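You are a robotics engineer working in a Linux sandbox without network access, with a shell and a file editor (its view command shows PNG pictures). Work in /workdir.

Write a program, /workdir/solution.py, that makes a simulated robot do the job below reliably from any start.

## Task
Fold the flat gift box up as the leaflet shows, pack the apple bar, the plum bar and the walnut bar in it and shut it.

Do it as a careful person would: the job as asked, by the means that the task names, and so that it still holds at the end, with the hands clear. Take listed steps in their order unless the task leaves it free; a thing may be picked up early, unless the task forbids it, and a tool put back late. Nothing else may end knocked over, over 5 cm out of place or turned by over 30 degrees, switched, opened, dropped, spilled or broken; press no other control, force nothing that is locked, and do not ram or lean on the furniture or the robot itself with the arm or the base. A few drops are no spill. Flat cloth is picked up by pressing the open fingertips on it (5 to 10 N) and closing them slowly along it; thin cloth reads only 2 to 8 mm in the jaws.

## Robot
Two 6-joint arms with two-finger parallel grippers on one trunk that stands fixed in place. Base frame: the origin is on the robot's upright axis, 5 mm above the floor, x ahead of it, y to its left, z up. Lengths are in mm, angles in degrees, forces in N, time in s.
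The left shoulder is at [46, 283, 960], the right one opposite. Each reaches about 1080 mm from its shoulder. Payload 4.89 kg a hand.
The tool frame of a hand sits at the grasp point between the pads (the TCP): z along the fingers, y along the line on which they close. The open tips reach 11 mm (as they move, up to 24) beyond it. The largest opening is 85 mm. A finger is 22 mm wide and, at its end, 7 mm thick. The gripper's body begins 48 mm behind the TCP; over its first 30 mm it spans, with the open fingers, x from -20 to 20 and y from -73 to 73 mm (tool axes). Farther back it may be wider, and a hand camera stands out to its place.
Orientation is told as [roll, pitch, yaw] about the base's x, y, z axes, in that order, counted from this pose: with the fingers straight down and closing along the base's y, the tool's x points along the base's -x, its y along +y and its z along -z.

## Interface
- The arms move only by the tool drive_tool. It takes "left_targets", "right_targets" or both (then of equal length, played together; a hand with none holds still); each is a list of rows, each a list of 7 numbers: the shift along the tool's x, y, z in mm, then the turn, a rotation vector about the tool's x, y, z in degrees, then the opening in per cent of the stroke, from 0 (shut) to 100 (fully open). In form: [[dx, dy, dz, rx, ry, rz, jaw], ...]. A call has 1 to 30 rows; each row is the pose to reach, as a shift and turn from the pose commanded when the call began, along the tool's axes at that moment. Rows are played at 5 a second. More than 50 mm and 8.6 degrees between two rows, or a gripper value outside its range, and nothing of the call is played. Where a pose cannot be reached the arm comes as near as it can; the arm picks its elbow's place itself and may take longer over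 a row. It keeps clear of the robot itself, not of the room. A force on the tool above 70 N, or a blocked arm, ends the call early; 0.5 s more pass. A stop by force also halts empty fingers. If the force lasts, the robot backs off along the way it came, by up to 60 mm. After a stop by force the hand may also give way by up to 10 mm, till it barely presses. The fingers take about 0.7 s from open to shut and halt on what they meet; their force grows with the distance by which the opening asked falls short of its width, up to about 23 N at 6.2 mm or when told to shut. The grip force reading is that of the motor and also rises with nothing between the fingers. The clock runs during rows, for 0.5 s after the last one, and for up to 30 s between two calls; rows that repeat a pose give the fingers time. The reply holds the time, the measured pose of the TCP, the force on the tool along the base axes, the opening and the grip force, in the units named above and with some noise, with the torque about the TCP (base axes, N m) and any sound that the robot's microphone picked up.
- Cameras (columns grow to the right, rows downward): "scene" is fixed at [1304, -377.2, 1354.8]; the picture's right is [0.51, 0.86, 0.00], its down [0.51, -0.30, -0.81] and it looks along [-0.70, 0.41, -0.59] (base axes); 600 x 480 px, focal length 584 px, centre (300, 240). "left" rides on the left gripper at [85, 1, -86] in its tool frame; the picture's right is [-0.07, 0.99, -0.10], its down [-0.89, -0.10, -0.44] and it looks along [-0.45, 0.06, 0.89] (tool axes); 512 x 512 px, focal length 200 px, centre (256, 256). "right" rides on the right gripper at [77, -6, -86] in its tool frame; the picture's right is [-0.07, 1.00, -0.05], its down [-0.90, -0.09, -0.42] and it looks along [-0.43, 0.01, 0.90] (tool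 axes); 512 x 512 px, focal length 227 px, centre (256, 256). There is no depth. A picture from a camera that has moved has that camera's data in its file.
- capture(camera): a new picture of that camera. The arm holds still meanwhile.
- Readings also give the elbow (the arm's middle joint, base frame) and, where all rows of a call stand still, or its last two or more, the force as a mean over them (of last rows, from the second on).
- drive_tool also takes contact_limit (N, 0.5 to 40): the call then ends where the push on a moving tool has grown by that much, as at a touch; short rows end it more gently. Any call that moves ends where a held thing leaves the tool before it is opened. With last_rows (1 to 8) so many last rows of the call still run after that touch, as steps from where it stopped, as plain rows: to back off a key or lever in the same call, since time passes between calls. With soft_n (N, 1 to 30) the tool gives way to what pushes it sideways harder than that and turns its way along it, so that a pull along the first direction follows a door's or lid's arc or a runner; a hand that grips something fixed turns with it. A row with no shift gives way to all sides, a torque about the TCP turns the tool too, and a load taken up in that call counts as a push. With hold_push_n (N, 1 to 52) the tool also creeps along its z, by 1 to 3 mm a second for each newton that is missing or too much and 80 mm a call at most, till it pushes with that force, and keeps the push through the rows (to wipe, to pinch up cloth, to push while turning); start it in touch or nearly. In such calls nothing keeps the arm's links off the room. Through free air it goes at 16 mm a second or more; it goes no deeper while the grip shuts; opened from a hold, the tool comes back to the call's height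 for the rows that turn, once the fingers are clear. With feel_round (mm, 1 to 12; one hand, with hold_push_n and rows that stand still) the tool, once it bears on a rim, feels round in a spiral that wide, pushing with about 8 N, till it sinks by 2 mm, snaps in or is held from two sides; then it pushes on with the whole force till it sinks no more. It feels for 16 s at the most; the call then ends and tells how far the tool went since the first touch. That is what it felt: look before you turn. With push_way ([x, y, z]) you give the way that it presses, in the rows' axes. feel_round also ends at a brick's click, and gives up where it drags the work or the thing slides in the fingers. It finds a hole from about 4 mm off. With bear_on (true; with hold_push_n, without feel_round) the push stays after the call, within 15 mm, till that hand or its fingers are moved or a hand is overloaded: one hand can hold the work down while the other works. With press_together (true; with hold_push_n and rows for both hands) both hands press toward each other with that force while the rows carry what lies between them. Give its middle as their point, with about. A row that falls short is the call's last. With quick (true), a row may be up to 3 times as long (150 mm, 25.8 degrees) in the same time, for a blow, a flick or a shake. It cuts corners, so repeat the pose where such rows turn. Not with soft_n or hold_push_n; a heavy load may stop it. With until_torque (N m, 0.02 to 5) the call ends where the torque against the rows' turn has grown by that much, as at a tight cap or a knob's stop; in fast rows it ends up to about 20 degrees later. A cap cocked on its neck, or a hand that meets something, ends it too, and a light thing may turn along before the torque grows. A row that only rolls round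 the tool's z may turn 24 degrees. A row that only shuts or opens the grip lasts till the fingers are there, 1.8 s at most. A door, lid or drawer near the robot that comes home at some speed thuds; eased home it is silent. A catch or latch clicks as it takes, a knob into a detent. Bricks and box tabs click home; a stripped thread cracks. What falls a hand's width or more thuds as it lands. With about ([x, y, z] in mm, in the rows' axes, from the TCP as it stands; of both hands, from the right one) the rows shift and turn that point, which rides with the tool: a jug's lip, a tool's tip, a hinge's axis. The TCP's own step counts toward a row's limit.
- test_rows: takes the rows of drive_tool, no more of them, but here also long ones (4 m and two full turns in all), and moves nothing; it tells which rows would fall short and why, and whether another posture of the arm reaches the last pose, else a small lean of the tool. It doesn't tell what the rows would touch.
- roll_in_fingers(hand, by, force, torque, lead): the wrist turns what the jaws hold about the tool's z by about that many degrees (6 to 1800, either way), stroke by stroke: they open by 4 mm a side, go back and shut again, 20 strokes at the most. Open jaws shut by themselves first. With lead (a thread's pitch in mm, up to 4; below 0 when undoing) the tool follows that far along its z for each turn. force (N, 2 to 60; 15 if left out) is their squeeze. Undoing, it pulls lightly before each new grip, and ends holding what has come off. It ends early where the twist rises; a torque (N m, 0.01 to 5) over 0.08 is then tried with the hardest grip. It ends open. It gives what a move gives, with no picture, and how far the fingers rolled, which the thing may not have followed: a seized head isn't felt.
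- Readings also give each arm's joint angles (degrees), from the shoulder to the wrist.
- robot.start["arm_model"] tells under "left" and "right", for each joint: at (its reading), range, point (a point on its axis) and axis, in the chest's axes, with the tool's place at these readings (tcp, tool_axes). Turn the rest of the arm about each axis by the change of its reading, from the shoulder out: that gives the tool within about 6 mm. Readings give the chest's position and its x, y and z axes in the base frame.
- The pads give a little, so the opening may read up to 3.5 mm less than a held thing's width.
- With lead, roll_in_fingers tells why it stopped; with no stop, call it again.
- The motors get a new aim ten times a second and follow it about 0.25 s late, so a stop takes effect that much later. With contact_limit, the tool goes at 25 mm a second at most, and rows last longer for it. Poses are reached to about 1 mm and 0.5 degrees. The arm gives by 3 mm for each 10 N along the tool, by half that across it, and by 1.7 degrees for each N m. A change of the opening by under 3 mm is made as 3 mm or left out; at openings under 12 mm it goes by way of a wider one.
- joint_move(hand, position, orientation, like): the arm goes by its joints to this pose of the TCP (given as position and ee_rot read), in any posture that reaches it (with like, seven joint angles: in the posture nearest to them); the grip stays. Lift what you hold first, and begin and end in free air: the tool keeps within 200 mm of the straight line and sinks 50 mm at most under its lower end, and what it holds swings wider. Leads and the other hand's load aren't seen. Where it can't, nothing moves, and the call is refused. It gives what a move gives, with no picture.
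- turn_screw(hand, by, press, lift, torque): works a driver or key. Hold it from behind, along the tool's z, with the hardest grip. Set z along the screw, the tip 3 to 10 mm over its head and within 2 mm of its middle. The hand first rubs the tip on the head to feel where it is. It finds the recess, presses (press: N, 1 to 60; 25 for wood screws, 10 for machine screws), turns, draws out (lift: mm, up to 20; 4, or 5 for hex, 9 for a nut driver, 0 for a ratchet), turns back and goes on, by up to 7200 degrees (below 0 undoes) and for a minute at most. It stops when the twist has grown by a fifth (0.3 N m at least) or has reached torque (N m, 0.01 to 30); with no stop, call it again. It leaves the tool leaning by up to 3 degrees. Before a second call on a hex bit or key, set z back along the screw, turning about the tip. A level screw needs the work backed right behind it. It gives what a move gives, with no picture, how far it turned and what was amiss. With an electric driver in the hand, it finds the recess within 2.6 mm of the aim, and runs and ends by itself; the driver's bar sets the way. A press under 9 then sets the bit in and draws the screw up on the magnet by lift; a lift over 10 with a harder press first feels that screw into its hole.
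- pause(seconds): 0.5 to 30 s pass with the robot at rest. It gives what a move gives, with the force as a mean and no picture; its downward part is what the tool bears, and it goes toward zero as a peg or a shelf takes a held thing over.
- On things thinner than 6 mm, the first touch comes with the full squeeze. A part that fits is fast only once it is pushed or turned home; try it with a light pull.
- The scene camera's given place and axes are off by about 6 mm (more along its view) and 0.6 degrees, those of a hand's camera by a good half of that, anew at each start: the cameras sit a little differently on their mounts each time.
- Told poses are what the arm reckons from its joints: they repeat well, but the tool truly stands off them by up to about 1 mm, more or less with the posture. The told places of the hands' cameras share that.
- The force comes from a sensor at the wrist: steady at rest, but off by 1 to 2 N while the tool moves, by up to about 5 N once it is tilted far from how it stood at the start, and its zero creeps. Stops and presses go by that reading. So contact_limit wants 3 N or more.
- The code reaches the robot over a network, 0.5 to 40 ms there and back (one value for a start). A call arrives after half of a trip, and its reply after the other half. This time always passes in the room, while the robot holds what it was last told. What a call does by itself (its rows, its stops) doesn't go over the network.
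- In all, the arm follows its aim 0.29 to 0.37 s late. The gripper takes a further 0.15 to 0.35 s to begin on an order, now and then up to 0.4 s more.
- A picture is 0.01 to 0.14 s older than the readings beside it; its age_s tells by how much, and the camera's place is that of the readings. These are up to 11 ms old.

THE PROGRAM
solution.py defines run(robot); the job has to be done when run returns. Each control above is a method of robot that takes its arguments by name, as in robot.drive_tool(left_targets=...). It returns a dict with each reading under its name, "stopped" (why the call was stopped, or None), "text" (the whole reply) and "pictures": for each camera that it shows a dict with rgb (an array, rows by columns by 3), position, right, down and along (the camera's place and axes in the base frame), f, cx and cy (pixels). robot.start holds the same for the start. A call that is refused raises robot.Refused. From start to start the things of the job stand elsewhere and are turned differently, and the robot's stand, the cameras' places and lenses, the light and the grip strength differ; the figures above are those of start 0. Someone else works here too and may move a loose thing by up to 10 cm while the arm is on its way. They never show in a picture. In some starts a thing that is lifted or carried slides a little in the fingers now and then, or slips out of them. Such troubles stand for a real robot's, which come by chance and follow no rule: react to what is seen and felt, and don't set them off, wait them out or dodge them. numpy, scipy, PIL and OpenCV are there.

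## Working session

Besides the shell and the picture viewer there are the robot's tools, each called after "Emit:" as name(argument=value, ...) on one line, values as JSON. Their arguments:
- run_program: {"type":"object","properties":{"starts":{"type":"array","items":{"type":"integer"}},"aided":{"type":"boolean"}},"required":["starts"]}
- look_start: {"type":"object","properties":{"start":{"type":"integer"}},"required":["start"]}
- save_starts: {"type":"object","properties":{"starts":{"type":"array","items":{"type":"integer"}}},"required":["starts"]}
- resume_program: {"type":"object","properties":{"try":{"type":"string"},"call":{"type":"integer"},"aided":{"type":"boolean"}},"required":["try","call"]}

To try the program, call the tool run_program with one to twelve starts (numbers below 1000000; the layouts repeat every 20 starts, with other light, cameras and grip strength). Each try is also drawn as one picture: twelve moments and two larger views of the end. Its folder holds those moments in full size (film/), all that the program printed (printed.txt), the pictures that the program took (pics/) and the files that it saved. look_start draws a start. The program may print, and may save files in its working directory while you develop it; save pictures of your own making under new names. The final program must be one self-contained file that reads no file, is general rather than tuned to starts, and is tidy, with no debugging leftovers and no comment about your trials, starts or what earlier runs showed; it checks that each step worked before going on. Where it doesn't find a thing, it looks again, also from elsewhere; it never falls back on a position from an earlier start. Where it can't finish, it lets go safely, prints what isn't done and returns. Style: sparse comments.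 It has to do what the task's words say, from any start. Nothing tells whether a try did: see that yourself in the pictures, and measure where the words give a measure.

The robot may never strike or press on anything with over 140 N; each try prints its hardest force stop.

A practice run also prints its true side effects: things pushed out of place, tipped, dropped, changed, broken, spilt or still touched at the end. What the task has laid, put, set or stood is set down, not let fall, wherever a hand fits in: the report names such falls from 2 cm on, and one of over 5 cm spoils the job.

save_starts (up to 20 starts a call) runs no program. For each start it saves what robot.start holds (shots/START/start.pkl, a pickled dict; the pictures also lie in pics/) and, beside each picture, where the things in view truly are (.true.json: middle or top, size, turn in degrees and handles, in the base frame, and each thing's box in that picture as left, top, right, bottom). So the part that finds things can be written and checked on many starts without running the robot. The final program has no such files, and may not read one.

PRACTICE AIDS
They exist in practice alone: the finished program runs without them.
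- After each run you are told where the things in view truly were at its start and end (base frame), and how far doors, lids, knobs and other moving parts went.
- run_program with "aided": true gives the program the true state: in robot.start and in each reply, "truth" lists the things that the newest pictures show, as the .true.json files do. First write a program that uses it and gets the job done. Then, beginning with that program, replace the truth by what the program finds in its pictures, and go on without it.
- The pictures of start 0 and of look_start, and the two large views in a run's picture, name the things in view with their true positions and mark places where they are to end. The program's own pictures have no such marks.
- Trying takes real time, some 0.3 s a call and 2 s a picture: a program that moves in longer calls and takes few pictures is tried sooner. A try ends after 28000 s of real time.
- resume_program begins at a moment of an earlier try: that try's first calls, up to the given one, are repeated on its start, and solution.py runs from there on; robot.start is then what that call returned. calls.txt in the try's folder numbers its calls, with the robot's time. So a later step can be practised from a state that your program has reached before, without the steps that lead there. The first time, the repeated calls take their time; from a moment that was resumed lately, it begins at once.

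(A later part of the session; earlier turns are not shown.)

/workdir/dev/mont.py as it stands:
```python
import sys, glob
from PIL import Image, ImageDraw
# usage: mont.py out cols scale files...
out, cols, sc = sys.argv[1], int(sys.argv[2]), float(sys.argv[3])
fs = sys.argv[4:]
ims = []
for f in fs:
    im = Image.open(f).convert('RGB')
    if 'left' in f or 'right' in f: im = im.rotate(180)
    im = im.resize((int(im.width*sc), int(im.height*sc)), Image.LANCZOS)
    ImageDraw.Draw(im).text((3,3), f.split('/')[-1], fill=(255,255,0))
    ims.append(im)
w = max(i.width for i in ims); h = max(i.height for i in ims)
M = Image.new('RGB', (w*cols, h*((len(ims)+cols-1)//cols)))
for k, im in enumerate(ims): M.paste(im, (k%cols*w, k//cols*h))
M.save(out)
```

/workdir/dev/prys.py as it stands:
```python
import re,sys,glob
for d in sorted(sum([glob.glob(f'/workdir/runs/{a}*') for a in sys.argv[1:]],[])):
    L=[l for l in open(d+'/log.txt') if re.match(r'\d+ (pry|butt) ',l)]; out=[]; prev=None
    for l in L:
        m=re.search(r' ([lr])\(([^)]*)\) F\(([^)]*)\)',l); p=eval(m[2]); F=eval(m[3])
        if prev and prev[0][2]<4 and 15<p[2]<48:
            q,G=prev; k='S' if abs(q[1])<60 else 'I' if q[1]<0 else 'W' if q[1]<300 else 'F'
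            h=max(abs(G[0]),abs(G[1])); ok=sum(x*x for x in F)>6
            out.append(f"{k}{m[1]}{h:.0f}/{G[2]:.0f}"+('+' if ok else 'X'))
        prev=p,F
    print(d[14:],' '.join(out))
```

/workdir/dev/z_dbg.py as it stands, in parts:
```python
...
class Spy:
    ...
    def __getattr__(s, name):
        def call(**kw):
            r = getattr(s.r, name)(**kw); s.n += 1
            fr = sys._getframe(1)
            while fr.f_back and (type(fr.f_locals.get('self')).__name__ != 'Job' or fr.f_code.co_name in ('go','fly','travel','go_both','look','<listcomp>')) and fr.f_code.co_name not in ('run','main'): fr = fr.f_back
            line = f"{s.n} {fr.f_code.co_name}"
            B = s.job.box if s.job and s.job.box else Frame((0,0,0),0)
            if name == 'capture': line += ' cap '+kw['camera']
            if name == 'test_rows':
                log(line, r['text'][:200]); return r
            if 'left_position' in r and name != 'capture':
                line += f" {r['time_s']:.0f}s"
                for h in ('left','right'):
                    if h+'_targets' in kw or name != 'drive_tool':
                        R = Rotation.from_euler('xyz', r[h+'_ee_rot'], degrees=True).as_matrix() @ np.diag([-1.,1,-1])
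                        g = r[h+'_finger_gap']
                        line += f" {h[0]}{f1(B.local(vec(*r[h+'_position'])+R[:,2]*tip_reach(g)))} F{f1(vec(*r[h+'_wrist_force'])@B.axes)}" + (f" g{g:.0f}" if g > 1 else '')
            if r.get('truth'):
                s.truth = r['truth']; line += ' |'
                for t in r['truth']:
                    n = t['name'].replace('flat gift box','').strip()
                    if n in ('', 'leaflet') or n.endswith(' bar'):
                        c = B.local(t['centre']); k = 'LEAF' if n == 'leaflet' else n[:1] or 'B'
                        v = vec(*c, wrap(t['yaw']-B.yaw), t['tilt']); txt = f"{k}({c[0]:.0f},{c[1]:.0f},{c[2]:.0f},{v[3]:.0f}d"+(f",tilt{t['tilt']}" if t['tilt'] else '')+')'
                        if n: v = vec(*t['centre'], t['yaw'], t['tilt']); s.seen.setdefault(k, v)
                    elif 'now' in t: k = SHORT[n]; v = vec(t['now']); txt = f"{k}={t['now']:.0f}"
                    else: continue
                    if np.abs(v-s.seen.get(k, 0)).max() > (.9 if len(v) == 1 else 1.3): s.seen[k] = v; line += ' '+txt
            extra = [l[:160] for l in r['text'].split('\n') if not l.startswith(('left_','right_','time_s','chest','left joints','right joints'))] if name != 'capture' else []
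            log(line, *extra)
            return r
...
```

Emit:
run_program(starts=[8,11,5,9,12,14,17,19,2,7], aided=true)

```text
start 8: the program ran to its end; ended at 315 s after 195 calls; force stops 0; side effects: none; picture: runs/038_start8/film.png
truly, at the start (base frame, mm): flat gift box middle [423.0, -217.0, 748.0], turned -105.0 degrees; apple bar middle [453.0, 5.0, 756.0], turned 150.0 degrees; flat gift box inside top [425.0, -218.0, 750.0], turned -105.0 degrees; plum bar middle [786.0, -59.0, 756.0], turned 142.0 degrees; walnut bar middle [618.0, -29.0, 756.0], turned -169.0 degrees; leaflet middle [599.0, 164.0, 879.0], turned -16.0 degrees; flat gift box right lid wing middle [610.0, -366.0, 748.0], turned to 0.0 degrees (shut 90.0, open 0.0); flat gift box lid flap middle [729.0, -299.0, 748.0], turned to 0.0 degrees (shut 90.0, open 0.0); flat gift box lid middle [632.0, -273.0, 748.0], turned to 0.0 degrees (shut 90.0, open 0.0); flat gift box right back ear middle [502.0, -348.0, 748.0], turned to 0.0 degrees (shut 90.0, open 0.0); flat gift box back wall middle [530.0, -246.0, 748.0], turned to -0.0 degrees (shut 90.0, open 0.0); flat gift box left lid wing middle [660.0, -182.0, 748.0], turned to 0.0 degrees (shut 90.0, open 0.0); flat gift box left side middle [450.0, -115.0, 748.0], turned to 0.0 degrees (shut 90.0, open 0.0); flat gift box left back ear middle [557.0, -144.0, 748.0], turned to 0.0 degrees (shut 90.0, open 0.0); flat gift box right side middle [396.0, -319.0, 748.0], turned to 0.0 degrees (shut 90.0, open 0.0); flat gift box left front ear middle [342.0, -86.0, 748.0], turned to -0.0 degrees (shut 90.0, open 0.0)
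truly, at the end (base frame, mm): flat gift box middle [560.0, -198.0, 748.0], turned -99.0 degrees; apple bar middle [453.0, 5.0, 756.0], turned 150.0 degrees; flat gift box inside top [562.0, -198.0, 750.0], turned -99.0 degrees; plum bar middle [786.0, -59.0, 756.0], turned 142.0 degrees; walnut bar middle [618.0, -29.0, 756.0], turned -169.0 degrees; flat gift box right side middle [547.0, -278.0, 772.0], turned to 91.7 degrees (shut 90.0, open 0.0); leaflet middle [599.0, 164.0, 879.0], turned -16.0 degrees; flat gift box right front ear middle [470.0, -235.0, 771.0], turned to 91.4 degrees (shut 90.0, open 0.0); flat gift box right back ear middle [630.0, -265.0, 771.0], turned to 96.9 degrees (shut 90.0, open 0.0)
truly, parts that move: flat gift box right lid wing turns from 90 (shut) to 0 (open) degrees: 0 at the start, 0 to 0 on the way, 0 at the end; flat gift box lid flap turns from 90 (shut) to 0 (open) degrees: 0 at the start, 0 to 0 on the way, 0 at the end; flat gift box lid turns from 90 (shut) to 0 (open) degrees: 0 at the start, -0.1 to 0 on the way, 0 at the end; flat gift box right back ear turns from 90 (shut) to 0 (open) degrees: 0 at the start, -63.3 to 162.3 on the way, 96.9 at the end; flat gift box back wall turns from 90 (shut) to 0 (open) degrees: -0 at the start, -0 to 0.1 on the way, -0 at the end; flat gift box left lid wing turns from 90 (shut) to 0 (open) degrees: 0 at the start, 0 to 0 on the way, 0 at the end; flat gift box left side turns from 90 (shut) to 0 (open) degrees: 0 at the start, 0 to 155 on the way, 90.5 at the end; flat gift box left back ear turns from 90 (shut) to 0 (open) degrees: 0 at the start, -59.7 to 162.5 on the way, 93.9 at the end
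FAILED an ear would not stay bent

start 11: the program ran to its end; ended at 499 s after 318 calls; force stops 0; side effects: none; picture: runs/038_start11/film.png
truly, at the start (base frame, mm): flat gift box middle [548.0, -312.0, 738.0], turned -100.0 degrees; apple bar middle [699.0, -55.0, 745.0], turned -141.0 degrees; flat gift box inside top [549.0, -313.0, 740.0], turned -100.0 degrees; plum bar middle [512.0, -19.0, 745.0], turned 166.0 degrees; walnut bar middle [909.0, -127.0, 745.0], turned 55.0 degrees; leaflet middle [672.0, 117.0, 869.0], turned -8.0 degrees; flat gift box right side middle [530.0, -417.0, 738.0], turned to 0.0 degrees (shut 90.0, open 0.0); flat gift box right front ear middle [419.0, -397.0, 738.0], turned to -0.0 degrees (shut 90.0, open 0.0); flat gift box front wall middle [439.0, -294.0, 738.0], turned to -0.0 degrees (shut 90.0, open 0.0); flat gift box wall top middle [412.0, -289.0, 738.0], turned to -0.0 degrees (shut 90.0, open 0.0); flat gift box inner wall middle [385.0, -284.0, 738.0], turned to 0.0 degrees (shut 90.0, open 0.0); flat gift box right back ear middle [639.0, -435.0, 738.0], turned to 0.0 degrees (shut 90.0, open 0.0); flat gift box back wall middle [657.0, -331.0, 738.0], turned to -0.0 degrees (shut 90.0, open 0.0); flat gift box left side middle [566.0, -208.0, 738.0], turned to 0.0 degrees (shut 90.0, open 0.0); flat gift box left front ear middle [455.0, -189.0, 738.0], turned to -0.0 degrees (shut 90.0, open 0.0); flat gift box left back ear middle [674.0, -227.0, 738.0], turned to 0.0 degrees (shut 90.0, open 0.0)
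truly, at the end (base frame, mm): flat gift box middle [423.0, -213.0, 738.0], turned -101.0 degrees; apple bar middle [380.0, -203.0, 748.0], turned -101.0 degrees; flat gift box inside top [425.0, -214.0, 740.0], turned -101.0 degrees; plum bar middle [415.0, -209.0, 748.0], turned 80.0 degrees; walnut bar middle [466.0, -225.0, 748.0], turned 78.0 degrees; flat gift box right side middle [407.0, -293.0, 762.0], turned to 90.4 degrees (shut 90.0, open 0.0); flat gift box right back ear middle [493.0, -283.0, 762.0], turned to 92.9 degrees (shut 90.0, open 0.0); flat gift box right lid wing middle [621.0, -341.0, 754.0], turned to 59.1 degrees (shut 90.0, open 0.0); flat gift box wall top middle [341.0, -197.0, 786.0], turned to 90.0 degrees (shut 90.0, open 0.0); flat gift box inner wall middle [345.0, -198.0, 763.0], turned to 89.1 degrees (shut 90.0, open 0.0); flat gift box back wall middle [532.0, -235.0, 738.0], turned to -0.0 degrees (shut 90.0, open 0.0); flat gift box front wall middle [338.0, -197.0, 762.0], turned to 89.4 degrees (shut 90.0, open 0.0)
truly, parts that move: flat gift box right side turns from 90 (shut) to 0 (open) degrees: 0 at the start, 0 to 153.4 on the way, 90.4 at the end; flat gift box right front ear turns from 90 (shut) to 0 (open) degrees: -0 at the start, -54.3 to 153.8 on the way, 89.6 at the end; flat gift box front wall turns from 90 (shut) to 0 (open) degrees: -0 at the start, -0 to 90.6 on the way, 89.4 at the end; flat gift box wall top turns from 90 (shut) to 0 (open) degrees: -0 at the start, -8.5 to 93.7 on the way, 90 at the end; flat gift box inner wall turns from 90 (shut) to 0 (open) degrees: 0 at the start, 0 to 130.7 on the way, 89.1 at the end; flat gift box right back ear turns from 90 (shut) to 0 (open) degrees: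 0 at the start, -54.3 to 162.6 on the way, 92.9 at the end; flat gift box back wall turns from 90 (shut) to 0 (open) degrees: -0 at the start, -0.2 to 0.1 on the way, -0 at the end; flat gift box left side turns from 90 (shut) to 0 (open) degrees: 0 at the start, 0 to 154.4 on the way, 90.5 at the end
FAILED the box is lost from sight

start 5: the program ran to its end; ended at 606 s after 372 calls; force stops 0; side effects: none; picture: runs/038_start5/film.png
truly, at the start (base frame, mm): flat gift box middle [480.0, -259.0, 747.0], turned -80.0 degrees; apple bar middle [624.0, -68.0, 754.0], turned -10.0 degrees; flat gift box inside top [482.0, -259.0, 749.0], turned -80.0 degrees; plum bar middle [366.0, 36.0, 754.0], turned -46.0 degrees; walnut bar middle [751.0, -66.0, 754.0], turned 123.0 degrees; leaflet middle [630.0, 150.0, 878.0], turned -8.0 degrees; flat gift box right side middle [498.0, -363.0, 747.0], turned to 0.0 degrees (shut 90.0, open 0.0); flat gift box right back ear middle [607.0, -344.0, 747.0], turned to 0.0 degrees (shut 90.0, open 0.0); flat gift box right front ear middle [387.0, -382.0, 747.0], turned to -0.0 degrees (shut 90.0, open 0.0); flat gift box right lid wing middle [713.0, -316.0, 747.0], turned to 0.0 degrees (shut 90.0, open 0.0); flat gift box left back ear middle [571.0, -136.0, 747.0], turned to 0.0 degrees (shut 90.0, open 0.0); flat gift box back wall middle [590.0, -240.0, 747.0], turned to -0.0 degrees (shut 90.0, open 0.0); flat gift box left lid wing middle [681.0, -128.0, 747.0], turned to 0.0 degrees (shut 90.0, open 0.0); flat gift box left side middle [463.0, -155.0, 747.0], turned to 0.0 degrees (shut 90.0, open 0.0); flat gift box front wall middle [371.0, -278.0, 747.0], turned to -0.0 degrees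 (shut 90.0, open 0.0); flat gift box wall top middle [344.0, -282.0, 747.0], turned to -0.0 degrees (shut 90.0, open 0.0)
truly, at the end (base frame, mm): flat gift box inside top [466.0, -215.0, 749.0], turned -103.0 degrees; flat gift box right lid wing middle [449.0, -291.0, 776.0], turned to 88.0 degrees (shut 90.0, open 0.0); flat gift box right side middle [447.0, -294.0, 771.0], turned to 90.8 degrees (shut 90.0, open 0.0); flat gift box lid middle [469.0, -215.0, 795.0], turned to 89.7 degrees (shut 90.0, open 0.0); flat gift box wall top middle [383.0, -196.0, 796.0], turned to 83.7 degrees (shut 90.0, open 0.0); leaflet middle [630.0, 150.0, 878.0], turned -8.0 degrees; flat gift box back wall middle [549.0, -233.0, 771.0], turned to 90.6 degrees (shut 90.0, open 0.0); flat gift box lid flap middle [390.0, -198.0, 775.0], turned to 90.6 degrees (shut 90.0, open 0.0); flat gift box inner wall middle [387.0, -197.0, 772.0], turned to 95.4 degrees (shut 90.0, open 0.0); flat gift box front wall middle [380.0, -196.0, 771.0], turned to 89.4 degrees (shut 90.0, open 0.0)
truly, parts that move: flat gift box right side turns from 90 (shut) to 0 (open) degrees: 0 at the start, 0 to 156.1 on the way, 90.8 at the end; flat gift box right back ear turns from 90 (shut) to 0 (open) degrees: 0 at the start, -63.3 to 161.5 on the way, 92.2 at the end; flat gift box right front ear turns from 90 (shut) to 0 (open) degrees: -0 at the start, -63.3 to 153.6 on the way, 89.6 at the end; flat gift box right lid wing turns from 90 (shut) to 0 (open) degrees: 0 at the start, 0 to 117 on the way, 88 at the end; flat gift box left back ear turns from 90 (shut) to 0 (open) degrees: 0 at the start, -53.9 to 162.4 on the way, 92.7 at the end; flat gift box back wall turns from 90 (shut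) to 0 (open) degrees: -0 at the start, -0.1 to 90.6 on the way, 90.6 at the end; flat gift box left lid wing turns from 90 (shut) to 0 (open) degrees: 0 at the start, 0 to 109.5 on the way, 87.8 at the end; flat gift box left side turns from 90 (shut) to 0 (open) degrees: 0 at the start, 0 to 153.3 on the way, 89.9 at the end

start 9: the program ran to its end; ended at 498 s after 330 calls; force stops 0; side effects: none; picture: runs/038_start9/film.png
truly, at the start (base frame, mm): flat gift box middle [658.0, -171.0, 743.0], turned -89.0 degrees; apple bar middle [549.0, 22.0, 750.0], turned -61.0 degrees; flat gift box inside top [660.0, -171.0, 745.0], turned -89.0 degrees; plum bar middle [652.0, 35.0, 750.0], turned 92.0 degrees; walnut bar middle [883.0, 18.0, 750.0], turned -104.0 degrees; flat gift box right side middle [661.0, -277.0, 743.0], turned to 0.0 degrees (shut 90.0, open 0.0); flat gift box right back ear middle [771.0, -274.0, 743.0], turned to 0.0 degrees (shut 90.0, open 0.0); flat gift box right front ear middle [548.0, -279.0, 743.0], turned to -0.0 degrees (shut 90.0, open 0.0); leaflet middle [701.0, 211.0, 874.0], turned -2.0 degrees; flat gift box back wall middle [769.0, -168.0, 743.0], turned to -0.0 degrees (shut 90.0, open 0.0); flat gift box front wall middle [547.0, -174.0, 743.0], turned to -0.0 degrees (shut 90.0, open 0.0); flat gift box right lid wing middle [880.0, -261.0, 743.0], turned to 0.0 degrees (shut 90.0, open 0.0); flat gift box wall top middle [520.0, -175.0, 743.0], turned to -0.0 degrees (shut 90.0, open 0.0); flat gift box inner wall middle [493.0, -175.0, 743.0], turned to 0.0 degrees (shut 90.0, open 0.0); flat gift box left front ear middle [543.0, -68.0, 743.0], turned to -0.0 degrees (shut 90.0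, open 0.0); flat gift box lid middle [874.0, -166.0, 743.0], turned to 0.0 degrees (shut 90.0, open 0.0)
truly, at the end (base frame, mm): flat gift box middle [543.0, -157.0, 743.0], turned -94.0 degrees; apple bar middle [500.0, -155.0, 753.0], turned -94.0 degrees; flat gift box inside top [545.0, -157.0, 745.0], turned -94.0 degrees; plum bar middle [536.0, -158.0, 753.0], turned 86.0 degrees; walnut bar middle [588.0, -161.0, 753.0], turned -94.0 degrees; flat gift box right side middle [537.0, -239.0, 767.0], turned to 89.5 degrees (shut 90.0, open 0.0); leaflet middle [701.0, 211.0, 874.0], turned -2.0 degrees; flat gift box wall top middle [459.0, -151.0, 791.0], turned to 88.9 degrees (shut 90.0, open 0.0)
truly, parts that move: flat gift box right side turns from 90 (shut) to 0 (open) degrees: 0 at the start, 0 to 152.8 on the way, 89.5 at the end; flat gift box right back ear turns from 90 (shut) to 0 (open) degrees: 0 at the start, -52.3 to 161.2 on the way, 91.8 at the end; flat gift box right front ear turns from 90 (shut) to 0 (open) degrees: -0 at the start, -52.3 to 151.9 on the way, 89.6 at the end; flat gift box back wall turns from 90 (shut) to 0 (open) degrees: -0 at the start, -0.1 to -0 on the way, -0 at the end; flat gift box front wall turns from 90 (shut) to 0 (open) degrees: -0 at the start, -0 to 90.7 on the way, 89.4 at the end; flat gift box right lid wing turns from 90 (shut) to 0 (open) degrees: 0 at the start, 0 to 113.2 on the way, 60.4 at the end; flat gift box wall top turns from 90 (shut) to 0 (open) degrees: -0 at the start, -0.5 to 92.1 on the way, 88.9 at the end; flat gift box inner wall turns from 90 (shut) to 0 (open) degrees: 0 at the start, 0 to 126.5 on the way, 90.2 at the end
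FAILED the box is lost from sight

start 12: the program ran to its end; ended at 494 s after 308 calls; force stops 0; side effects: none; picture: runs/038_start12/film.png
truly, at the start (base frame, mm): flat gift box middle [610.0, -245.0, 744.0], turned -109.0 degrees; apple bar middle [818.0, -75.0, 751.0], turned -115.0 degrees; flat gift box inside top [612.0, -246.0, 746.0], turned -109.0 degrees; plum bar middle [682.0, -20.0, 751.0], turned 2.0 degrees; walnut bar middle [483.0, -17.0, 751.0], turned 86.0 degrees; leaflet middle [709.0, 132.0, 875.0], turned -6.0 degrees; flat gift box right side middle [576.0, -345.0, 744.0], turned to 0.0 degrees (shut 90.0, open 0.0); flat gift box right back ear middle [680.0, -381.0, 744.0], turned to 0.0 degrees (shut 90.0, open 0.0); flat gift box right front ear middle [470.0, -308.0, 744.0], turned to -0.0 degrees (shut 90.0, open 0.0); flat gift box left front ear middle [539.0, -109.0, 744.0], turned to -0.0 degrees (shut 90.0, open 0.0); flat gift box back wall middle [715.0, -282.0, 744.0], turned to -0.0 degrees (shut 90.0, open 0.0); flat gift box right lid wing middle [786.0, -408.0, 744.0], turned to 0.0 degrees (shut 90.0, open 0.0); flat gift box front wall middle [506.0, -209.0, 744.0], turned to -0.0 degrees (shut 90.0, open 0.0); flat gift box wall top middle [480.0, -200.0, 744.0], turned to -0.0 degrees (shut 90.0, open 0.0); flat gift box left side middle [645.0, -146.0, 744.0], turned to 0.0 degrees (shut 90.0, open 0.0); flat gift box inner wall middle [454.0, -191.0, 744.0], turned to 0.0 degrees (shut 90.0, open 0.0)
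truly, at the end (base frame, mm): flat gift box middle [518.0, -199.0, 744.0], turned -96.0 degrees; apple bar middle [475.0, -198.0, 754.0], turned -96.0 degrees; flat gift box inside top [520.0, -199.0, 746.0], turned -96.0 degrees; plum bar middle [510.0, -195.0, 754.0], turned 85.0 degrees; walnut bar middle [560.0, -204.0, 754.0], turned 85.0 degrees; flat gift box right side middle [510.0, -280.0, 768.0], turned to 90.5 degrees (shut 90.0, open 0.0); flat gift box wall top middle [435.0, -191.0, 793.0], turned to 84.4 degrees (shut 90.0, open 0.0); flat gift box right back ear middle [595.0, -261.0, 768.0], turned to 92.2 degrees (shut 90.0, open 0.0); flat gift box inner wall middle [439.0, -191.0, 769.0], turned to 94.7 degrees (shut 90.0, open 0.0); flat gift box front wall middle [432.0, -190.0, 768.0], turned to 89.4 degrees (shut 90.0, open 0.0)
truly, parts that move: flat gift box right side turns from 90 (shut) to 0 (open) degrees: 0 at the start, 0 to 155.6 on the way, 90.5 at the end; flat gift box right back ear turns from 90 (shut) to 0 (open) degrees: 0 at the start, -61.5 to 161.3 on the way, 92.2 at the end; flat gift box right front ear turns from 90 (shut) to 0 (open) degrees: -0 at the start, -61.6 to 152.8 on the way, 89.6 at the end; flat gift box left front ear turns from 90 (shut) to 0 (open) degrees: -0 at the start, -56.8 to 152.5 on the way, 89.6 at the end; flat gift box back wall turns from 90 (shut) to 0 (open) degrees: -0 at the start, -0.1 to -0 on the way, -0 at the end; flat gift box right lid wing turns from 90 (shut) to 0 (open) degrees: 0 at the start, 0 to 115.1 on the way, 61.6 at the end; flat gift box front wall turns from 90 (shut) to 0 (open) degrees: -0 at the start, -0 to 90.6 on the way, 89.4 at the end; flat gift box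 wall top turns from 90 (shut) to 0 (open) degrees: -0 at the start, -0.3 to 87.5 on the way, 84.4 at the end
FAILED the box is lost from sight

start 14: the program ran to its end; ended at 538 s after 347 calls; force stops 0; side effects: none; picture: runs/038_start14/film.png
truly, at the start (base frame, mm): flat gift box middle [625.0, -200.0, 740.0], turned -104.0 degrees; apple bar middle [549.0, 32.0, 747.0], turned 62.0 degrees; flat gift box inside top [626.0, -200.0, 741.0], turned -104.0 degrees; plum bar middle [780.0, 20.0, 747.0], turned -31.0 degrees; walnut bar middle [665.0, 4.0, 747.0], turned -160.0 degrees; leaflet middle [775.0, 190.0, 871.0], turned -6.0 degrees; flat gift box right side middle [600.0, -302.0, 740.0], turned to 0.0 degrees (shut 90.0, open 0.0); flat gift box right back ear middle [707.0, -328.0, 740.0], turned to 0.0 degrees (shut 90.0, open 0.0); flat gift box back wall middle [732.0, -226.0, 740.0], turned to -0.0 degrees (shut 90.0, open 0.0); flat gift box right front ear middle [491.0, -276.0, 740.0], turned to -0.0 degrees (shut 90.0, open 0.0); flat gift box front wall middle [517.0, -174.0, 740.0], turned to -0.0 degrees (shut 90.0, open 0.0); flat gift box left side middle [649.0, -97.0, 740.0], turned to 0.0 degrees (shut 90.0, open 0.0); flat gift box right lid wing middle [815.0, -344.0, 740.0], turned to 0.0 degrees (shut 90.0, open 0.0); flat gift box wall top middle [490.0, -167.0, 740.0], turned to -0.0 degrees (shut 90.0, open 0.0); flat gift box left back ear middle [756.0, -123.0, 740.0], turned to 0.0 degrees (shut 90.0, open 0.0); flat gift box lid middle [835.0, -250.0, 740.0], turned to 0.0 degrees (shut 90.0, open 0.0)
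truly, at the end (base frame, mm): flat gift box middle [534.0, -121.0, 740.0], turned -105.0 degrees; apple bar middle [493.0, -112.0, 750.0], turned 75.0 degrees; flat gift box inside top [535.0, -121.0, 741.0], turned -105.0 degrees; plum bar middle [527.0, -117.0, 750.0], turned -104.0 degrees; walnut bar middle [573.0, -135.0, 750.0], turned -105.0 degrees; flat gift box right side middle [513.0, -200.0, 764.0], turned to 90.5 degrees (shut 90.0, open 0.0)
truly, parts that move: flat gift box right side turns from 90 (shut) to 0 (open) degrees: 0 at the start, 0 to 154.2 on the way, 90.5 at the end; flat gift box right back ear turns from 90 (shut) to 0 (open) degrees: 0 at the start, -57.2 to 162.5 on the way, 92.6 at the end; flat gift box back wall turns from 90 (shut) to 0 (open) degrees: -0 at the start, -0.1 to -0 on the way, -0 at the end; flat gift box right front ear turns from 90 (shut) to 0 (open) degrees: -0 at the start, -57.2 to 153.7 on the way, 89.6 at the end; flat gift box front wall turns from 90 (shut) to 0 (open) degrees: -0 at the start, -0 to 90.6 on the way, 89.4 at the end; flat gift box left side turns from 90 (shut) to 0 (open) degrees: 0 at the start, 0 to 153.4 on the way, 90.5 at the end; flat gift box right lid wing turns from 90 (shut) to 0 (open) degrees: 0 at the start, 0 to 115.4 on the way, 61.5 at the end; flat gift box wall top turns from 90 (shut) to 0 (open) degrees: -0 at the start, -0.4 to 87.8 on the way, 84.6 at the end
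FAILED the box is lost from sight

start 17: the program ran to its end; ended at 575 s after 351 calls; force stops 0; side effects: none; picture: runs/038_start17/film.png
truly, at the start (base frame, mm): flat gift box middle [638.0, -97.0, 732.0], turned -99.0 degrees; apple bar middle [474.0, 144.0, 740.0], turned -79.0 degrees; flat gift box inside top [640.0, -97.0, 734.0], turned -99.0 degrees; plum bar middle [781.0, 149.0, 740.0], turned -137.0 degrees; walnut bar middle [606.0, 123.0, 740.0], turned 168.0 degrees; leaflet middle [685.0, 331.0, 864.0], turned -2.0 degrees; flat gift box right side middle [621.0, -202.0, 732.0], turned to 0.0 degrees (shut 90.0, open 0.0); flat gift box right back ear middle [730.0, -219.0, 732.0], turned to 0.0 degrees (shut 90.0, open 0.0); flat gift box right front ear middle [510.0, -184.0, 732.0], turned to -0.0 degrees (shut 90.0, open 0.0); flat gift box right lid wing middle [840.0, -226.0, 732.0], turned to 0.0 degrees (shut 90.0, open 0.0); flat gift box back wall middle [747.0, -114.0, 732.0], turned to -0.0 degrees (shut 90.0, open 0.0); flat gift box front wall middle [528.0, -80.0, 732.0], turned to -0.0 degrees (shut 90.0, open 0.0); flat gift box lid middle [852.0, -131.0, 732.0], turned to 0.0 degrees (shut 90.0, open 0.0); flat gift box wall top middle [501.0, -76.0, 732.0], turned to -0.0 degrees (shut 90.0, open 0.0); flat gift box left front ear middle [543.0, 25.0, 732.0], turned to -0.0 degrees (shut 90.0, open 0.0); flat gift box inner wall middle [475.0, -71.0, 732.0], turned to 0.0 degrees (shut 90.0, open 0.0)
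truly, at the end (base frame, mm): leaflet middle [685.0, 331.0, 864.0], turned -2.0 degrees
truly, parts that move: flat gift box right side turns from 90 (shut) to 0 (open) degrees: 0 at the start, 0 to 154.7 on the way, 90.6 at the end; flat gift box right back ear turns from 90 (shut) to 0 (open) degrees: 0 at the start, -58.8 to 162.8 on the way, 93.5 at the end; flat gift box right front ear turns from 90 (shut) to 0 (open) degrees: -0 at the start, -58.8 to 155.3 on the way, 89.6 at the end; flat gift box right lid wing turns from 90 (shut) to 0 (open) degrees: 0 at the start, 0 to 116 on the way, 87.9 at the end; flat gift box back wall turns from 90 (shut) to 0 (open) degrees: -0 at the start, -0.1 to 90.6 on the way, 90.5 at the end; flat gift box front wall turns from 90 (shut) to 0 (open) degrees: -0 at the start, -0 to 90.6 on the way, 89.4 at the end; flat gift box lid turns from 90 (shut) to 0 (open) degrees: 0 at the start, -0.9 to 89.9 on the way, 89.9 at the end; flat gift box wall top turns from 90 (shut) to 0 (open) degrees: -0 at the start, -14.7 to 88.7 on the way, 85.4 at the end

start 19: the program ran to its end; ended at 623 s after 358 calls; force stops 0; side effects: none; picture: runs/038_start19/film.png
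truly, at the start (base frame, mm): flat gift box middle [658.0, 47.0, 747.0], turned -93.0 degrees; apple bar middle [444.0, 226.0, 755.0], turned -5.0 degrees; flat gift box inside top [659.0, 46.0, 749.0], turned -93.0 degrees; plum bar middle [606.0, 258.0, 755.0], turned 56.0 degrees; walnut bar middle [835.0, 303.0, 755.0], turned -179.0 degrees; leaflet middle [605.0, 422.0, 879.0], turned 12.0 degrees; flat gift box right front ear middle [540.0, -53.0, 747.0], turned to -0.0 degrees (shut 90.0, open 0.0); flat gift box right side middle [653.0, -59.0, 747.0], turned to 0.0 degrees (shut 90.0, open 0.0); flat gift box front wall middle [547.0, 52.0, 747.0], turned to -0.0 degrees (shut 90.0, open 0.0); flat gift box wall top middle [520.0, 53.0, 747.0], turned to -0.0 degrees (shut 90.0, open 0.0); flat gift box inner wall middle [493.0, 55.0, 747.0], turned to 0.0 degrees (shut 90.0, open 0.0); flat gift box right back ear middle [763.0, -64.0, 747.0], turned to 0.0 degrees (shut 90.0, open 0.0); flat gift box left front ear middle [551.0, 157.0, 747.0], turned to -0.0 degrees (shut 90.0, open 0.0); flat gift box back wall middle [768.0, 41.0, 747.0], turned to -0.0 degrees (shut 90.0, open 0.0); flat gift box left side middle [663.0, 152.0, 747.0], turned to 0.0 degrees (shut 90.0, open 0.0); flat gift box right lid wing middle [872.0, -60.0, 747.0], turned to 0.0 degrees (shut 90.0, open 0.0)
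truly, at the end (base frame, mm): leaflet middle [605.0, 422.0, 879.0], turned 12.0 degrees
truly, parts that move: flat gift box right front ear turns from 90 (shut) to 0 (open) degrees: -0 at the start, -64.8 to 152.2 on the way, 89.6 at the end; flat gift box right side turns from 90 (shut) to 0 (open) degrees: 0 at the start, 0 to 156.6 on the way, 90.5 at the end; flat gift box front wall turns from 90 (shut) to 0 (open) degrees: -0 at the start, -0 to 90.6 on the way, 89.4 at the end; flat gift box wall top turns from 90 (shut) to 0 (open) degrees: -0 at the start, -0.6 to 93.6 on the way, 90.4 at the end; flat gift box inner wall turns from 90 (shut) to 0 (open) degrees: 0 at the start, 0 to 127 on the way, 88.8 at the end; flat gift box right back ear turns from 90 (shut) to 0 (open) degrees: 0 at the start, -64.8 to 161.8 on the way, 90.4 at the end; flat gift box left front ear turns from 90 (shut) to 0 (open) degrees: -0 at the start, -57.2 to 152.9 on the way, 89.6 at the end; flat gift box back wall turns from 90 (shut) to 0 (open) degrees: -0 at the start, -0.1 to 90.5 on the way, 90.5 at the end

start 2: the program ran to its end; ended at 339 s after 206 calls; force stops 0; side effects: none; picture: runs/038_start2/film.png
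truly, at the start (base frame, mm): flat gift box middle [625.0, -230.0, 751.0], turned 85.0 degrees; apple bar middle [457.0, -8.0, 759.0], turned 15.0 degrees; flat gift box inside top [623.0, -229.0, 753.0], turned 85.0 degrees; plum bar middle [604.0, -49.0, 759.0], turned -26.0 degrees; walnut bar middle [853.0, -88.0, 759.0], turned -36.0 degrees; leaflet middle [658.0, 130.0, 882.0], turned -14.0 degrees; flat gift box left side middle [616.0, -335.0, 751.0], turned to 0.0 degrees (shut 90.0, open 0.0); flat gift box left back ear middle [506.0, -325.0, 751.0], turned to 0.0 degrees (shut 90.0, open 0.0); flat gift box left front ear middle [728.0, -344.0, 751.0], turned to -0.0 degrees (shut 90.0, open 0.0); flat gift box left lid wing middle [398.0, -306.0, 751.0], turned to 0.0 degrees (shut 90.0, open 0.0); flat gift box back wall middle [514.0, -220.0, 751.0], turned to -0.0 degrees (shut 90.0, open 0.0); flat gift box front wall middle [735.0, -239.0, 751.0], turned to -0.0 degrees (shut 90.0, open 0.0); flat gift box right side middle [634.0, -124.0, 751.0], turned to 0.0 degrees (shut 90.0, open 0.0); flat gift box wall top middle [762.0, -241.0, 751.0], turned to -0.0 degrees (shut 90.0, open 0.0); flat gift box right back ear middle [524.0, -115.0, 751.0], turned to 0.0 degrees (shut 90.0, open 0.0); flat gift box inner wall middle [789.0, -243.0, 751.0], turned to 0.0 degrees (shut 90.0, open 0.0)
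truly, at the end (base frame, mm): flat gift box middle [619.0, -248.0, 751.0], turned 85.0 degrees; apple bar middle [457.0, -8.0, 759.0], turned 15.0 degrees; flat gift box inside top [617.0, -248.0, 753.0], turned 85.0 degrees; plum bar middle [604.0, -49.0, 759.0], turned -26.0 degrees; walnut bar middle [853.0, -88.0, 759.0], turned -36.0 degrees; flat gift box left lid wing middle [392.0, -325.0, 751.0], turned to 0.0 degrees (shut 90.0, open 0.0); flat gift box left back ear middle [533.0, -296.0, 775.0], turned to 92.8 degrees (shut 90.0, open 0.0); flat gift box left side middle [612.0, -329.0, 775.0], turned to 90.2 degrees (shut 90.0, open 0.0); flat gift box lid middle [404.0, -230.0, 751.0], turned to 0.1 degrees (shut 90.0, open 0.0); flat gift box back wall middle [509.0, -239.0, 751.0], turned to -0.1 degrees (shut 90.0, open 0.0); leaflet middle [658.0, 130.0, 882.0], turned -14.0 degrees; flat gift box right back ear middle [539.0, -187.0, 775.0], turned to 87.5 degrees (shut 90.0, open 0.0); flat gift box lid flap middle [303.0, -222.0, 751.0], turned to 0.0 degrees (shut 90.0, open 0.0)
truly, parts that move: flat gift box left side turns from 90 (shut) to 0 (open) degrees: 0 at the start, 0 to 152.5 on the way, 90.2 at the end; flat gift box left back ear turns from 90 (shut) to 0 (open) degrees: 0 at the start, -51.1 to 162.2 on the way, 92.8 at the end; flat gift box left front ear turns from 90 (shut) to 0 (open) degrees: -0 at the start, -51.2 to 154.6 on the way, 89.6 at the end; flat gift box left lid wing turns from 90 (shut) to 0 (open) degrees: 0 at the start, 0 to 0 on the way, 0 at the end; flat gift box back wall turns from 90 (shut) to 0 (open) degrees: -0 at the start, -1.5 to -0 on the way, -0.1 at the end; flat gift box front wall turns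 from 90 (shut) to 0 (open) degrees: -0 at the start, -0 to 90.6 on the way, 89.4 at the end; flat gift box right side turns from 90 (shut) to 0 (open) degrees: 0 at the start, 0 to 155.4 on the way, 90.5 at the end; flat gift box wall top turns from 90 (shut) to 0 (open) degrees: -0 at the start, -0 to 89.8 on the way, 88.5 at the end
FAILED the apple bar is not to be seen

start 7: the program ran to its end; ended at 494 s after 305 calls; force stops 0; side effects: none; picture: runs/038_start7/film.png
truly, at the start (base frame, mm): flat gift box middle [564.0, -34.0, 741.0], turned -103.0 degrees; apple bar middle [587.0, 174.0, 748.0], turned 2.0 degrees; flat gift box inside top [566.0, -34.0, 742.0], turned -103.0 degrees; plum bar middle [746.0, 202.0, 748.0], turned -117.0 degrees; walnut bar middle [494.0, 213.0, 748.0], turned 25.0 degrees; leaflet middle [554.0, 384.0, 872.0], turned 13.0 degrees; flat gift box right back ear middle [648.0, -161.0, 741.0], turned to 0.0 degrees (shut 90.0, open 0.0); flat gift box right side middle [541.0, -137.0, 741.0], turned to 0.0 degrees (shut 90.0, open 0.0); flat gift box right lid wing middle [757.0, -175.0, 741.0], turned to 0.0 degrees (shut 90.0, open 0.0); flat gift box back wall middle [672.0, -58.0, 741.0], turned to -0.0 degrees (shut 90.0, open 0.0); flat gift box lid middle [775.0, -81.0, 741.0], turned to 0.0 degrees (shut 90.0, open 0.0); flat gift box right front ear middle [431.0, -112.0, 741.0], turned to -0.0 degrees (shut 90.0, open 0.0); flat gift box front wall middle [456.0, -9.0, 741.0], turned to -0.0 degrees (shut 90.0, open 0.0); flat gift box left back ear middle [695.0, 45.0, 741.0], turned to 0.0 degrees (shut 90.0, open 0.0); flat gift box lid flap middle [873.0, -104.0, 741.0],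 turned to 0.0 degrees (shut 90.0, open 0.0); flat gift box left lid wing middle [799.0, 11.0, 741.0], turned to 0.0 degrees (shut 90.0, open 0.0)
truly, at the end (base frame, mm): flat gift box middle [549.0, -34.0, 741.0], turned -72.0 degrees; apple bar middle [509.0, -50.0, 751.0], turned -73.0 degrees; flat gift box inside top [550.0, -33.0, 742.0], turned -72.0 degrees; plum bar middle [543.0, -38.0, 751.0], turned -73.0 degrees; walnut bar middle [592.0, -18.0, 751.0], turned 107.0 degrees; leaflet middle [554.0, 384.0, 872.0], turned 13.0 degrees
truly, parts that move: flat gift box right back ear turns from 90 (shut) to 0 (open) degrees: 0 at the start, -60.2 to 162.3 on the way, 93.8 at the end; flat gift box right side turns from 90 (shut) to 0 (open) degrees: 0 at the start, 0 to 155.1 on the way, 90.5 at the end; flat gift box right lid wing turns from 90 (shut) to 0 (open) degrees: 0 at the start, 0 to 114.2 on the way, 61.1 at the end; flat gift box back wall turns from 90 (shut) to 0 (open) degrees: -0 at the start, -0.1 to -0 on the way, -0 at the end; flat gift box lid turns from 90 (shut) to 0 (open) degrees: 0 at the start, -0.1 to 0.1 on the way, 0 at the end; flat gift box right front ear turns from 90 (shut) to 0 (open) degrees: -0 at the start, -60.2 to 152.2 on the way, 89.6 at the end; flat gift box front wall turns from 90 (shut) to 0 (open) degrees: -0 at the start, -0 to 90.6 on the way, 89.4 at the end; flat gift box left back ear turns from 90 (shut) to 0 (open) degrees: 0 at the start, -55.4 to 161.9 on the way, 81.8 at the end
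FAILED the box is lost from sight
```

```bash
cd /workdir; dev/sm; python3 dev/prys.py 038; for s in 11 9 7; do echo == $s; grep -B24 FAILED runs/038_start$s/log.txt | cut -c1-150; done
```

```text
13:45:56
038_start11 STEP 7 241 FAILED the box is lost from sight END LS=90 LFE=89 LBE=93 RS=90 RFE=89 RBE=93 IW=89 WT=90 FW=89 LW=62 RW=59 FLAP=24  short:0
038_start12 STEP 7 232 FAILED the box is lost from sight END LS=90 LBE=93 LFE=89 RS=90 RFE=90 RBE=92 IW=94 WT=84 FW=89 LW=60 RW=62 FLAP=24  short:0
038_start14 STEP 7 232 FAILED the box is lost from sight END LS=90 LBE=93 LFE=90 RS=91 RFE=90 RBE=93 IW=94 WT=85 FW=89 LW=61 RW=62 FLAP=25  short:0
038_start17 STEP 9 312 DONE END LS=90 LBE=92 LFE=90 RS=91 RBE=94 RFE=90 IW=93 WT=86 FW=89 LW=88 RW=89 FLAP=90 LID=90 BW=91  short:0
038_start19 STEP 9 319 DONE END LS=90 LFE=89 LBE=92 RS=90 RBE=90 RFE=89 IW=88 WT=90 FW=90 RW=88 LW=88 FLAP=90 LID=90 BW=90  short:0
038_start2 STEP 4 186 FAILED the apple bar is not to be seen END LS=90 LBE=93 LFE=90 RS=90 RBE=88 RFE=90 IW=91 WT=88 FW=90 BW=-0  short:0
038_start5 STEP 9 332 DONE END LS=90 LBE=93 LFE=89 RS=91 RBE=92 RFE=90 IW=95 WT=84 FW=89 LW=88 RW=89 FLAP=91 LID=89 BW=91  short:0
038_start7 STEP 7 209 FAILED the box is lost from sight END RS=91 RFE=90 RBE=94 LS=90 LBE=82 LFE=90 IW=90 WT=89 FW=89 RW=61 LW=61 FLAP=26  short:0
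038_start8 STEP 2 92  FAILED an ear would not stay bent END LS=90 LFE=89 LBE=94 RS=92 RFE=91 RBE=97  short:0
038_start9 STEP 7 233 FAILED the box is lost from sight END LS=89 LBE=92 LFE=90 RS=89 RFE=90 RBE=92 IW=90 WT=89 FW=90 LW=61 RW=60 FLAP=26  short:0
038_start11 Wl22/4X Wr22/1X
038_start12 Sl23/2X Sr24/3X Wl21/1X
038_start14 Sl24/3X Sr22/0X Wl20/0X Wl24/3X Wr25/2X
038_start17 Wl21/1X Wr22/1X
038_start19 Sl20/1X Sl26/2X Wr21/5X
038_start2 
038_start5 Wl21/3X
038_start7 Wr22/2X Wr24/1X
038_start8 
038_start9 Wl22/3X Wl24/2X Wr22/0X
== 11
293 track cap scene |
   agreement 0.54
   track 2.7 err(-0'7,0'4,0'1,0'1)
294 fold_up 466s r(77.2,230.6,29.2) F(4.8,-1.7,2.6) | B(-1,0,1,-0d) RW=110
295 fold_up 467s l(-15.1,201.0,7.1) F(-8.0,-4.1,32.3) g48 r(77.1,230.6,29.1) F(4.6,-1.3,3.1) |
296 fold_up 469s r(132.3,230.2,74.2) F(0.8,0.1,-0.4) | RW=59
297 fold_up cap right |
   shows 0.00
298 pry 473s r(20.0,353.4,40.4) F(0.1,-0.2,0.3) |
299 feel_level 474s r(20.8,353.3,1.7) F(0.4,-0.2,0.2) |
300 feel_level 475s r(20.6,353.4,-0.7) F(1.1,0.3,4.7) |
301 attempt 477s r(22.1,347.3,0.9) F(3.3,21.9,0.7) | w(2,44,11,179d) FLAP=2
302 attempt 481s r(22.3,331.9,31.6) F(4.9,12.7,10.2) | p(-4,-9,11,-179d) FLAP=53
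303 pry 482s r(20.3,360.8,40.2) F(0.4,-0.2,-0.2) | FLAP=24
304 track cap left |
305 track cap right |
306 track cap scene |
   agreement 0.35
307 track cap left |
308 track cap right |
309 track cap scene |
   agreement 0.32
   agreement 0.07
   agreement 0.32
FAILED the box is lost from sight
== 9
305 track cap scene |
   agreement 0.53
   track 2.1 err(-0'3,0'9,0'5,0'0)
306 fold_up 464s r(78.2,230.0,28.7) F(4.6,-0.6,2.2) | RW=113
307 fold_up 465s l(-14.2,201.9,6.9) F(-8.6,-3.4,32.5) g48 r(78.1,230.0,28.6) F(4.3,-0.4,2.3) |
308 fold_up 467s r(132.8,229.2,75.6) F(0.3,0.0,-0.5) | RW=60
309 fold_up cap right |
   shows 0.00
310 pry 470s r(20.0,353.0,40.6) F(0.0,-0.3,0.1) |
311 feel_level 472s r(20.7,352.7,2.0) F(0.3,-0.4,0.3) |
312 feel_level 473s r(21.0,352.4,-1.0) F(-0.3,-0.7,2.9) |
313 attempt 475s r(23.1,346.5,1.7) F(2.2,22.5,0.1) | B(-1,-1,2,-1d) p(-0,-8,12,179d) w(-0,44,12,-1d) FLAP=4
314 attempt 479s r(22.9,330.6,32.2) F(3.2,10.8,8.6) | FLAP=55
315 pry 480s r(20.8,360.0,40.6) F(0.3,-0.6,-0.8) | FLAP=26
316 track cap left |
317 track cap right |
318 track cap scene |
   agreement 0.34
319 track cap left |
320 track cap right |
321 track cap scene |
   agreement 0.33
   agreement 0.02
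   agreement 0.33
FAILED the box is lost from sight
== 7
280 track cap scene |
   agreement 0.62
   track 2.0 err(1'7,0'7,0'6,0'1)
281 fold_up 458s l(-76.9,230.6,28.3) F(-5.9,-0.9,3.1) | LW=113
282 fold_up 460s l(-76.8,230.5,28.2) F(-5.5,-0.6,2.7) r(14.2,200.8,7.6) F(2.9,-4.8,34.2) g46 |
283 fold_up 463s l(-131.1,230.0,75.2) F(-0.5,-0.5,1.1) | LW=61
284 fold_up cap left |
   shows 0.00
285 pry 466s l(-19.1,352.8,40.4) F(-1.2,-0.4,0.9) |
286 feel_level 468s l(-19.2,352.8,1.6) F(-0.4,-0.6,1.4) |
287 feel_level 469s l(-18.8,353.5,0.2) F(-0.4,-0.5,5.9) |
288 attempt 471s l(-21.4,347.9,2.4) F(-1.4,21.3,1.1) | p(6,-7,12,-0d) FLAP=3
289 attempt 475s l(-21.2,331.6,33.3) F(-2.9,10.8,10.6) | a(7,-43,12,-0d) w(1,46,12,180d) FLAP=55
290 pry 476s l(-19.3,361.1,39.9) F(-0.5,-0.8,1.0) | FLAP=26
291 track cap left |
292 track cap right |
293 track cap scene |
   agreement 0.15
294 track cap left |
295 track cap right |
296 track cap scene |
   agreement 0.14
   agreement 0.24
   agreement 0.24
FAILED the box is lost from sight
```

```bash
cd /workdir; sed -i "s/(pry|butt) /(pry|butt|attempt) /" dev/prys.py; sed -i "s/in ('go','fly','travel','go_both','look'/in ('go','fly','travel','go_both','attempt','look'/" dev/z_dbg.py; python3 dev/prys.py 038; grep -B40 FAILED runs/038_start2/log.txt | grep -v "cap [a-z]* |$" | cut -c1-150; grep spot_bar runs/038_start2/log.txt | head -4; echo; sed -n '/^STEP 2/,$p' runs/038_start8/log.txt | grep -A5 "  track" | grep -E "shows|track .*err" | tr '\n' ' '; for d in runs/038*; do echo; echo -n "$d "; sed -n '/^STEP 2/,/^STEP 3/p' $d/log.txt | grep shows | tr -d '\n'; done
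```

```text
038_start11 Sl21/5+ Sr24/0+ Il16/5+ Wl22/4+ Wr22/1+ Fr22/1+
038_start12 Sl23/2+ Sr24/3+ Il18/7+ Wl21/1+ Wr21/4+ Fr23/0+
038_start14 Sl24/3+ Sr22/0X Sr24/2+ Il18/6+ Wl20/0X Wl24/3+ Wr21/5X Wr25/2+ Fr21/1+
038_start17 Sl21/2+ Sr22/0+ Il16/6+ Wl21/1+ Wr22/1+ Fr21/1+
038_start19 Sl20/1X Sl26/2+ Sr20/4+ Il19/5+ Wr21/5+ Wl22/2+ Fl22/0+
038_start2 Sr24/1+ Sl24/5+ Ir19/1+
038_start5 Sl23/4+ Sr21/1+ Il15/4+ Wl21/3+ Wr23/4+ Fr22/1+
038_start7 Sr25/5+ Sl23/2+ Ir16/2+ Wr22/2X Wr24/1+ Wl21/4+ Fl21/1+
038_start8 Sl23/4+ Sr21/2+
038_start9 Sl21/3X Sl20/2+ Sr22/1+ Il17/6+ Wl22/3X Wl24/2+ Wr22/0+ Fr22/0+
169 fold_front 287s l(47.8,-83.0,61.5) F(0.2,1.8,1.6) |
170 fold_front 288s l(47.4,-83.3,58.8) F(0.3,1.7,1.8) |
171 fold_front 289s l(47.4,-83.2,58.4) F(0.1,2.3,5.7) |
172 fold_front 290s l(47.3,-83.3,58.3) F(0.3,2.6,8.1) |
173 fold_front 291s l(47.1,-84.0,57.6) F(-1.0,1.7,15.5) | WT=62 IW=118
174 fold_front 292s l(47.1,-83.9,57.4) F(-0.6,2.7,17.8) | WT=64 IW=116
175 fold_front 293s l(47.2,-83.9,56.4) F(0.4,6.1,26.8) | WT=77 IW=103
176 fold_front 294s l(47.2,-83.9,56.0) F(0.8,6.4,30.1) | WT=80 IW=100 FW=90 heard: click, click
177 fold_front 295s r(-24.3,-84.0,20.9) F(-0.4,-0.5,0.4) g30 | IW=99
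178 fold_front 297s l(47.1,-85.5,55.5) F(2.7,5.3,37.7) | WT=86 IW=94 BW=-2
179 fold_front 299s l(47.0,-86.0,55.3) F(2.1,5.2,38.1) r(-24.3,-83.9,21.1) F(-0.7,-0.6,0.4) g30 | B(1,-1,5,-0d,tilt2) WT=90 IW=91
180 fold_front 300s l(47.9,-83.6,83.3) F(0.3,1.7,0.6) | B(2,-1,2,-0d) WT=88 BW=-0
181 fold_front 302s r(-24.3,-84.4,80.4) F(-1.2,-0.2,0.0) g30 |
182 watch 304s l(134.5,-0.3,95.0) F(0.1,-0.3,0.6) |
183 watch 307s r(-135.4,-0.1,95.4) F(-0.5,-0.4,0.0) |
   agreement 0.83
   track 1.9 err(1'5,0'2,0'4,-0'0)
STEP 4 186 packing the apple bar
187 park 312s l(630.3,243.6,316.1) F(0.1,-0.1,0.4) |
188 hover 317s r(225.5,177.1,90.2) F(-1.3,-0.5,0.1) g75 |
   spot_bar apple 101x34 (73.4,21.4,33.0)
190 hover 319s r(231.2,105.1,90.4) F(-0.3,0.5,0.1) g75 |
   spot_bar apple 99x37 (-1.9,2.8,-0.1)
192 hover 322s r(224.9,178.7,135.2) F(-0.7,-0.6,0.0) g75 |
   spot_bar apple 101x34 (71.4,22.8,39.0)
194 hover 324s r(224.7,106.3,70.2) F(-0.8,-0.8,0.8) g75 |
   spot_bar apple 101x38 (-3.7,4.1,-0.3)
196 hover 327s r(224.4,176.7,110.6) F(-1.3,-0.5,0.2) g75 |
   spot_bar apple 101x34 (69.7,24.5,39.0)
198 hover 329s r(226.8,107.7,90.3) F(-0.7,-0.2,0.3) g75 |
   spot_bar apple 101x37 (-3.7,3.8,-0.3)
FAILED the apple bar is not to be seen
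   spot_bar apple 101x34 (-3.5,3.6,-3.0)
   spot_bar plum 97x34 (1.4,-2.1,0.6)
   spot_bar walnut 105x43 (-1.9,-6.6,-0.4)
   spot_bar apple 101x34 (73.4,21.4,33.0)

   track 1.7 err(0'7,1'0,0'5,0'3)    track 0.7 err(0'2,1'5,0'5,0'2)    track 0.9 err(0'5,1'5,0'5,0'2)    track 0.7 err(0'4,0'8,0'5,0'2)    track 0.4 err(0'2,1'5,0'5,0'1)    shows 0.04    shows 0.00    shows 0.00    shows 0.68    track 0.4 err(0'1,1'2,0'5,0'2)    track 0.4 err(0'1,1'5,0'5,0'2)    track 0.6 err(0'2,1'6,0'5,0'3)    shows 0.00    shows 0.00    shows 0.00    shows 0.68    track 0.3 err(-0'0,1'5,0'5,0'3)    track 0.1 err(0'3,1'5,0'5,0'3)    track 0.4 err(0'2,1'5,0'5,0'3)    shows 0.00    shows 0.00    shows 0.00    shows 0.71 
runs/038_start11    shows 0.00   shows 0.00   shows 0.00   shows 0.00
runs/038_start12    shows 0.01   shows 0.13   shows 0.00   shows 0.00
runs/038_start14    shows 0.00   shows 0.00   shows 0.00   shows 0.00
runs/038_start17    shows 0.00   shows 0.00   shows 0.00   shows 0.00
runs/038_start19    shows 0.00   shows 0.00   shows 0.00   shows 0.00
runs/038_start2    shows 0.00   shows 0.00   shows 0.00   shows 0.00
runs/038_start5    shows 0.00   shows 0.00   shows 0.00   shows 0.00
runs/038_start7    shows 0.00   shows 0.00   shows 0.00   shows 0.18
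runs/038_start8    shows 0.04   shows 0.00   shows 0.00   shows 0.68   shows 0.00   shows 0.00   shows 0.00   shows 0.68   shows 0.00   shows 0.00   shows 0.00   shows 0.71
runs/038_start9    shows 0.00   shows 0.00   shows 0.00   shows 0.00
```

```bash
cd /workdir; cat dev/off.py; ls runs/038_start2/pics | grep png | tail -12; ls runs/038_start8/pics | grep png | tail -6
```

```text
"""offline helpers: load state and pictures of a run"""
import sys, json, glob, os
from PIL import Image, ImageDraw
for f in ('a_core','b_blank','c_vision','d_reach','e_motion','f_poses','g_bench','h_job'): exec(compile(open(f'/workdir/dev/{f}.py').read(),f,'exec'))
np.set_printoptions(suppress=True, precision=2)
def state(run,k):
    l=[x for x in open(f'/workdir/runs/{run}/states.txt') if x.startswith(f'({k},')][0]
    d=eval(l)[2]; E=Eyes(None); A=lambda d:{k:np.array(v) for k,v in d.items()}
    E.errors,E.card,E.table=A(d['errors']),A(d['card']),A(d['table'])
    return d,E,Frame(*d['box'])
def view(E,f):
    p=json.load(open(f.replace('.png','.json'))); p['rgb']=np.array(Image.open(f).convert('RGB'))
    v=E.view(f.split('_')[-1][:-4],p); v.rgb=p['rgb']; return v
def pics(run,*ns): return [glob.glob(f'/workdir/runs/{run}/pics/{n:03d}_*.png')[0] for n in ns]
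def draw(views,box,slabs,out='/tmp/m.png'):
    M=Image.new('RGB',(560*len(views),512))
    for k,v in enumerate(views):
        im=Image.fromarray(v.rgb); d=ImageDraw.Draw(im)
        for x,y in v.project(box.world(rim_points(slabs,6))): d.point((x,y),fill=(255,255,255))
        m=outline_marks(v,box,slabs,4); ms=np.nan_to_num(misses(v,box,m),nan=99)
        for (x,y),e in zip(v.project(box.world(m[0])),ms): d.ellipse((x-2,y-2,x+2,y+2),fill=(0,255,0) if abs(e)<2 else (255,0,0))
        M.paste(im,(560*k,0))
    if os.path.exists(out): os.remove(out)
    M.save(out)
190_scene.png
215_left.png
216_right.png
217_scene.png
220_right.png
222_right.png
224_right.png
227_right.png
229_right.png
231_right.png
237_scene.png
238_right.png
200_right.png
216_left.png
217_right.png
218_scene.png
225_scene.png
226_right.png
```

```bash
cd /workdir; rm -f /tmp/m.png; python3 dev/mont.py /tmp/m.png 3 1 runs/038_start2/pics/{220,222}_right.png runs/038_start2/pics/237_scene.png runs/038_start8/pics/{216_left,217_right,218_scene}.png
```

```text
(no output)
```

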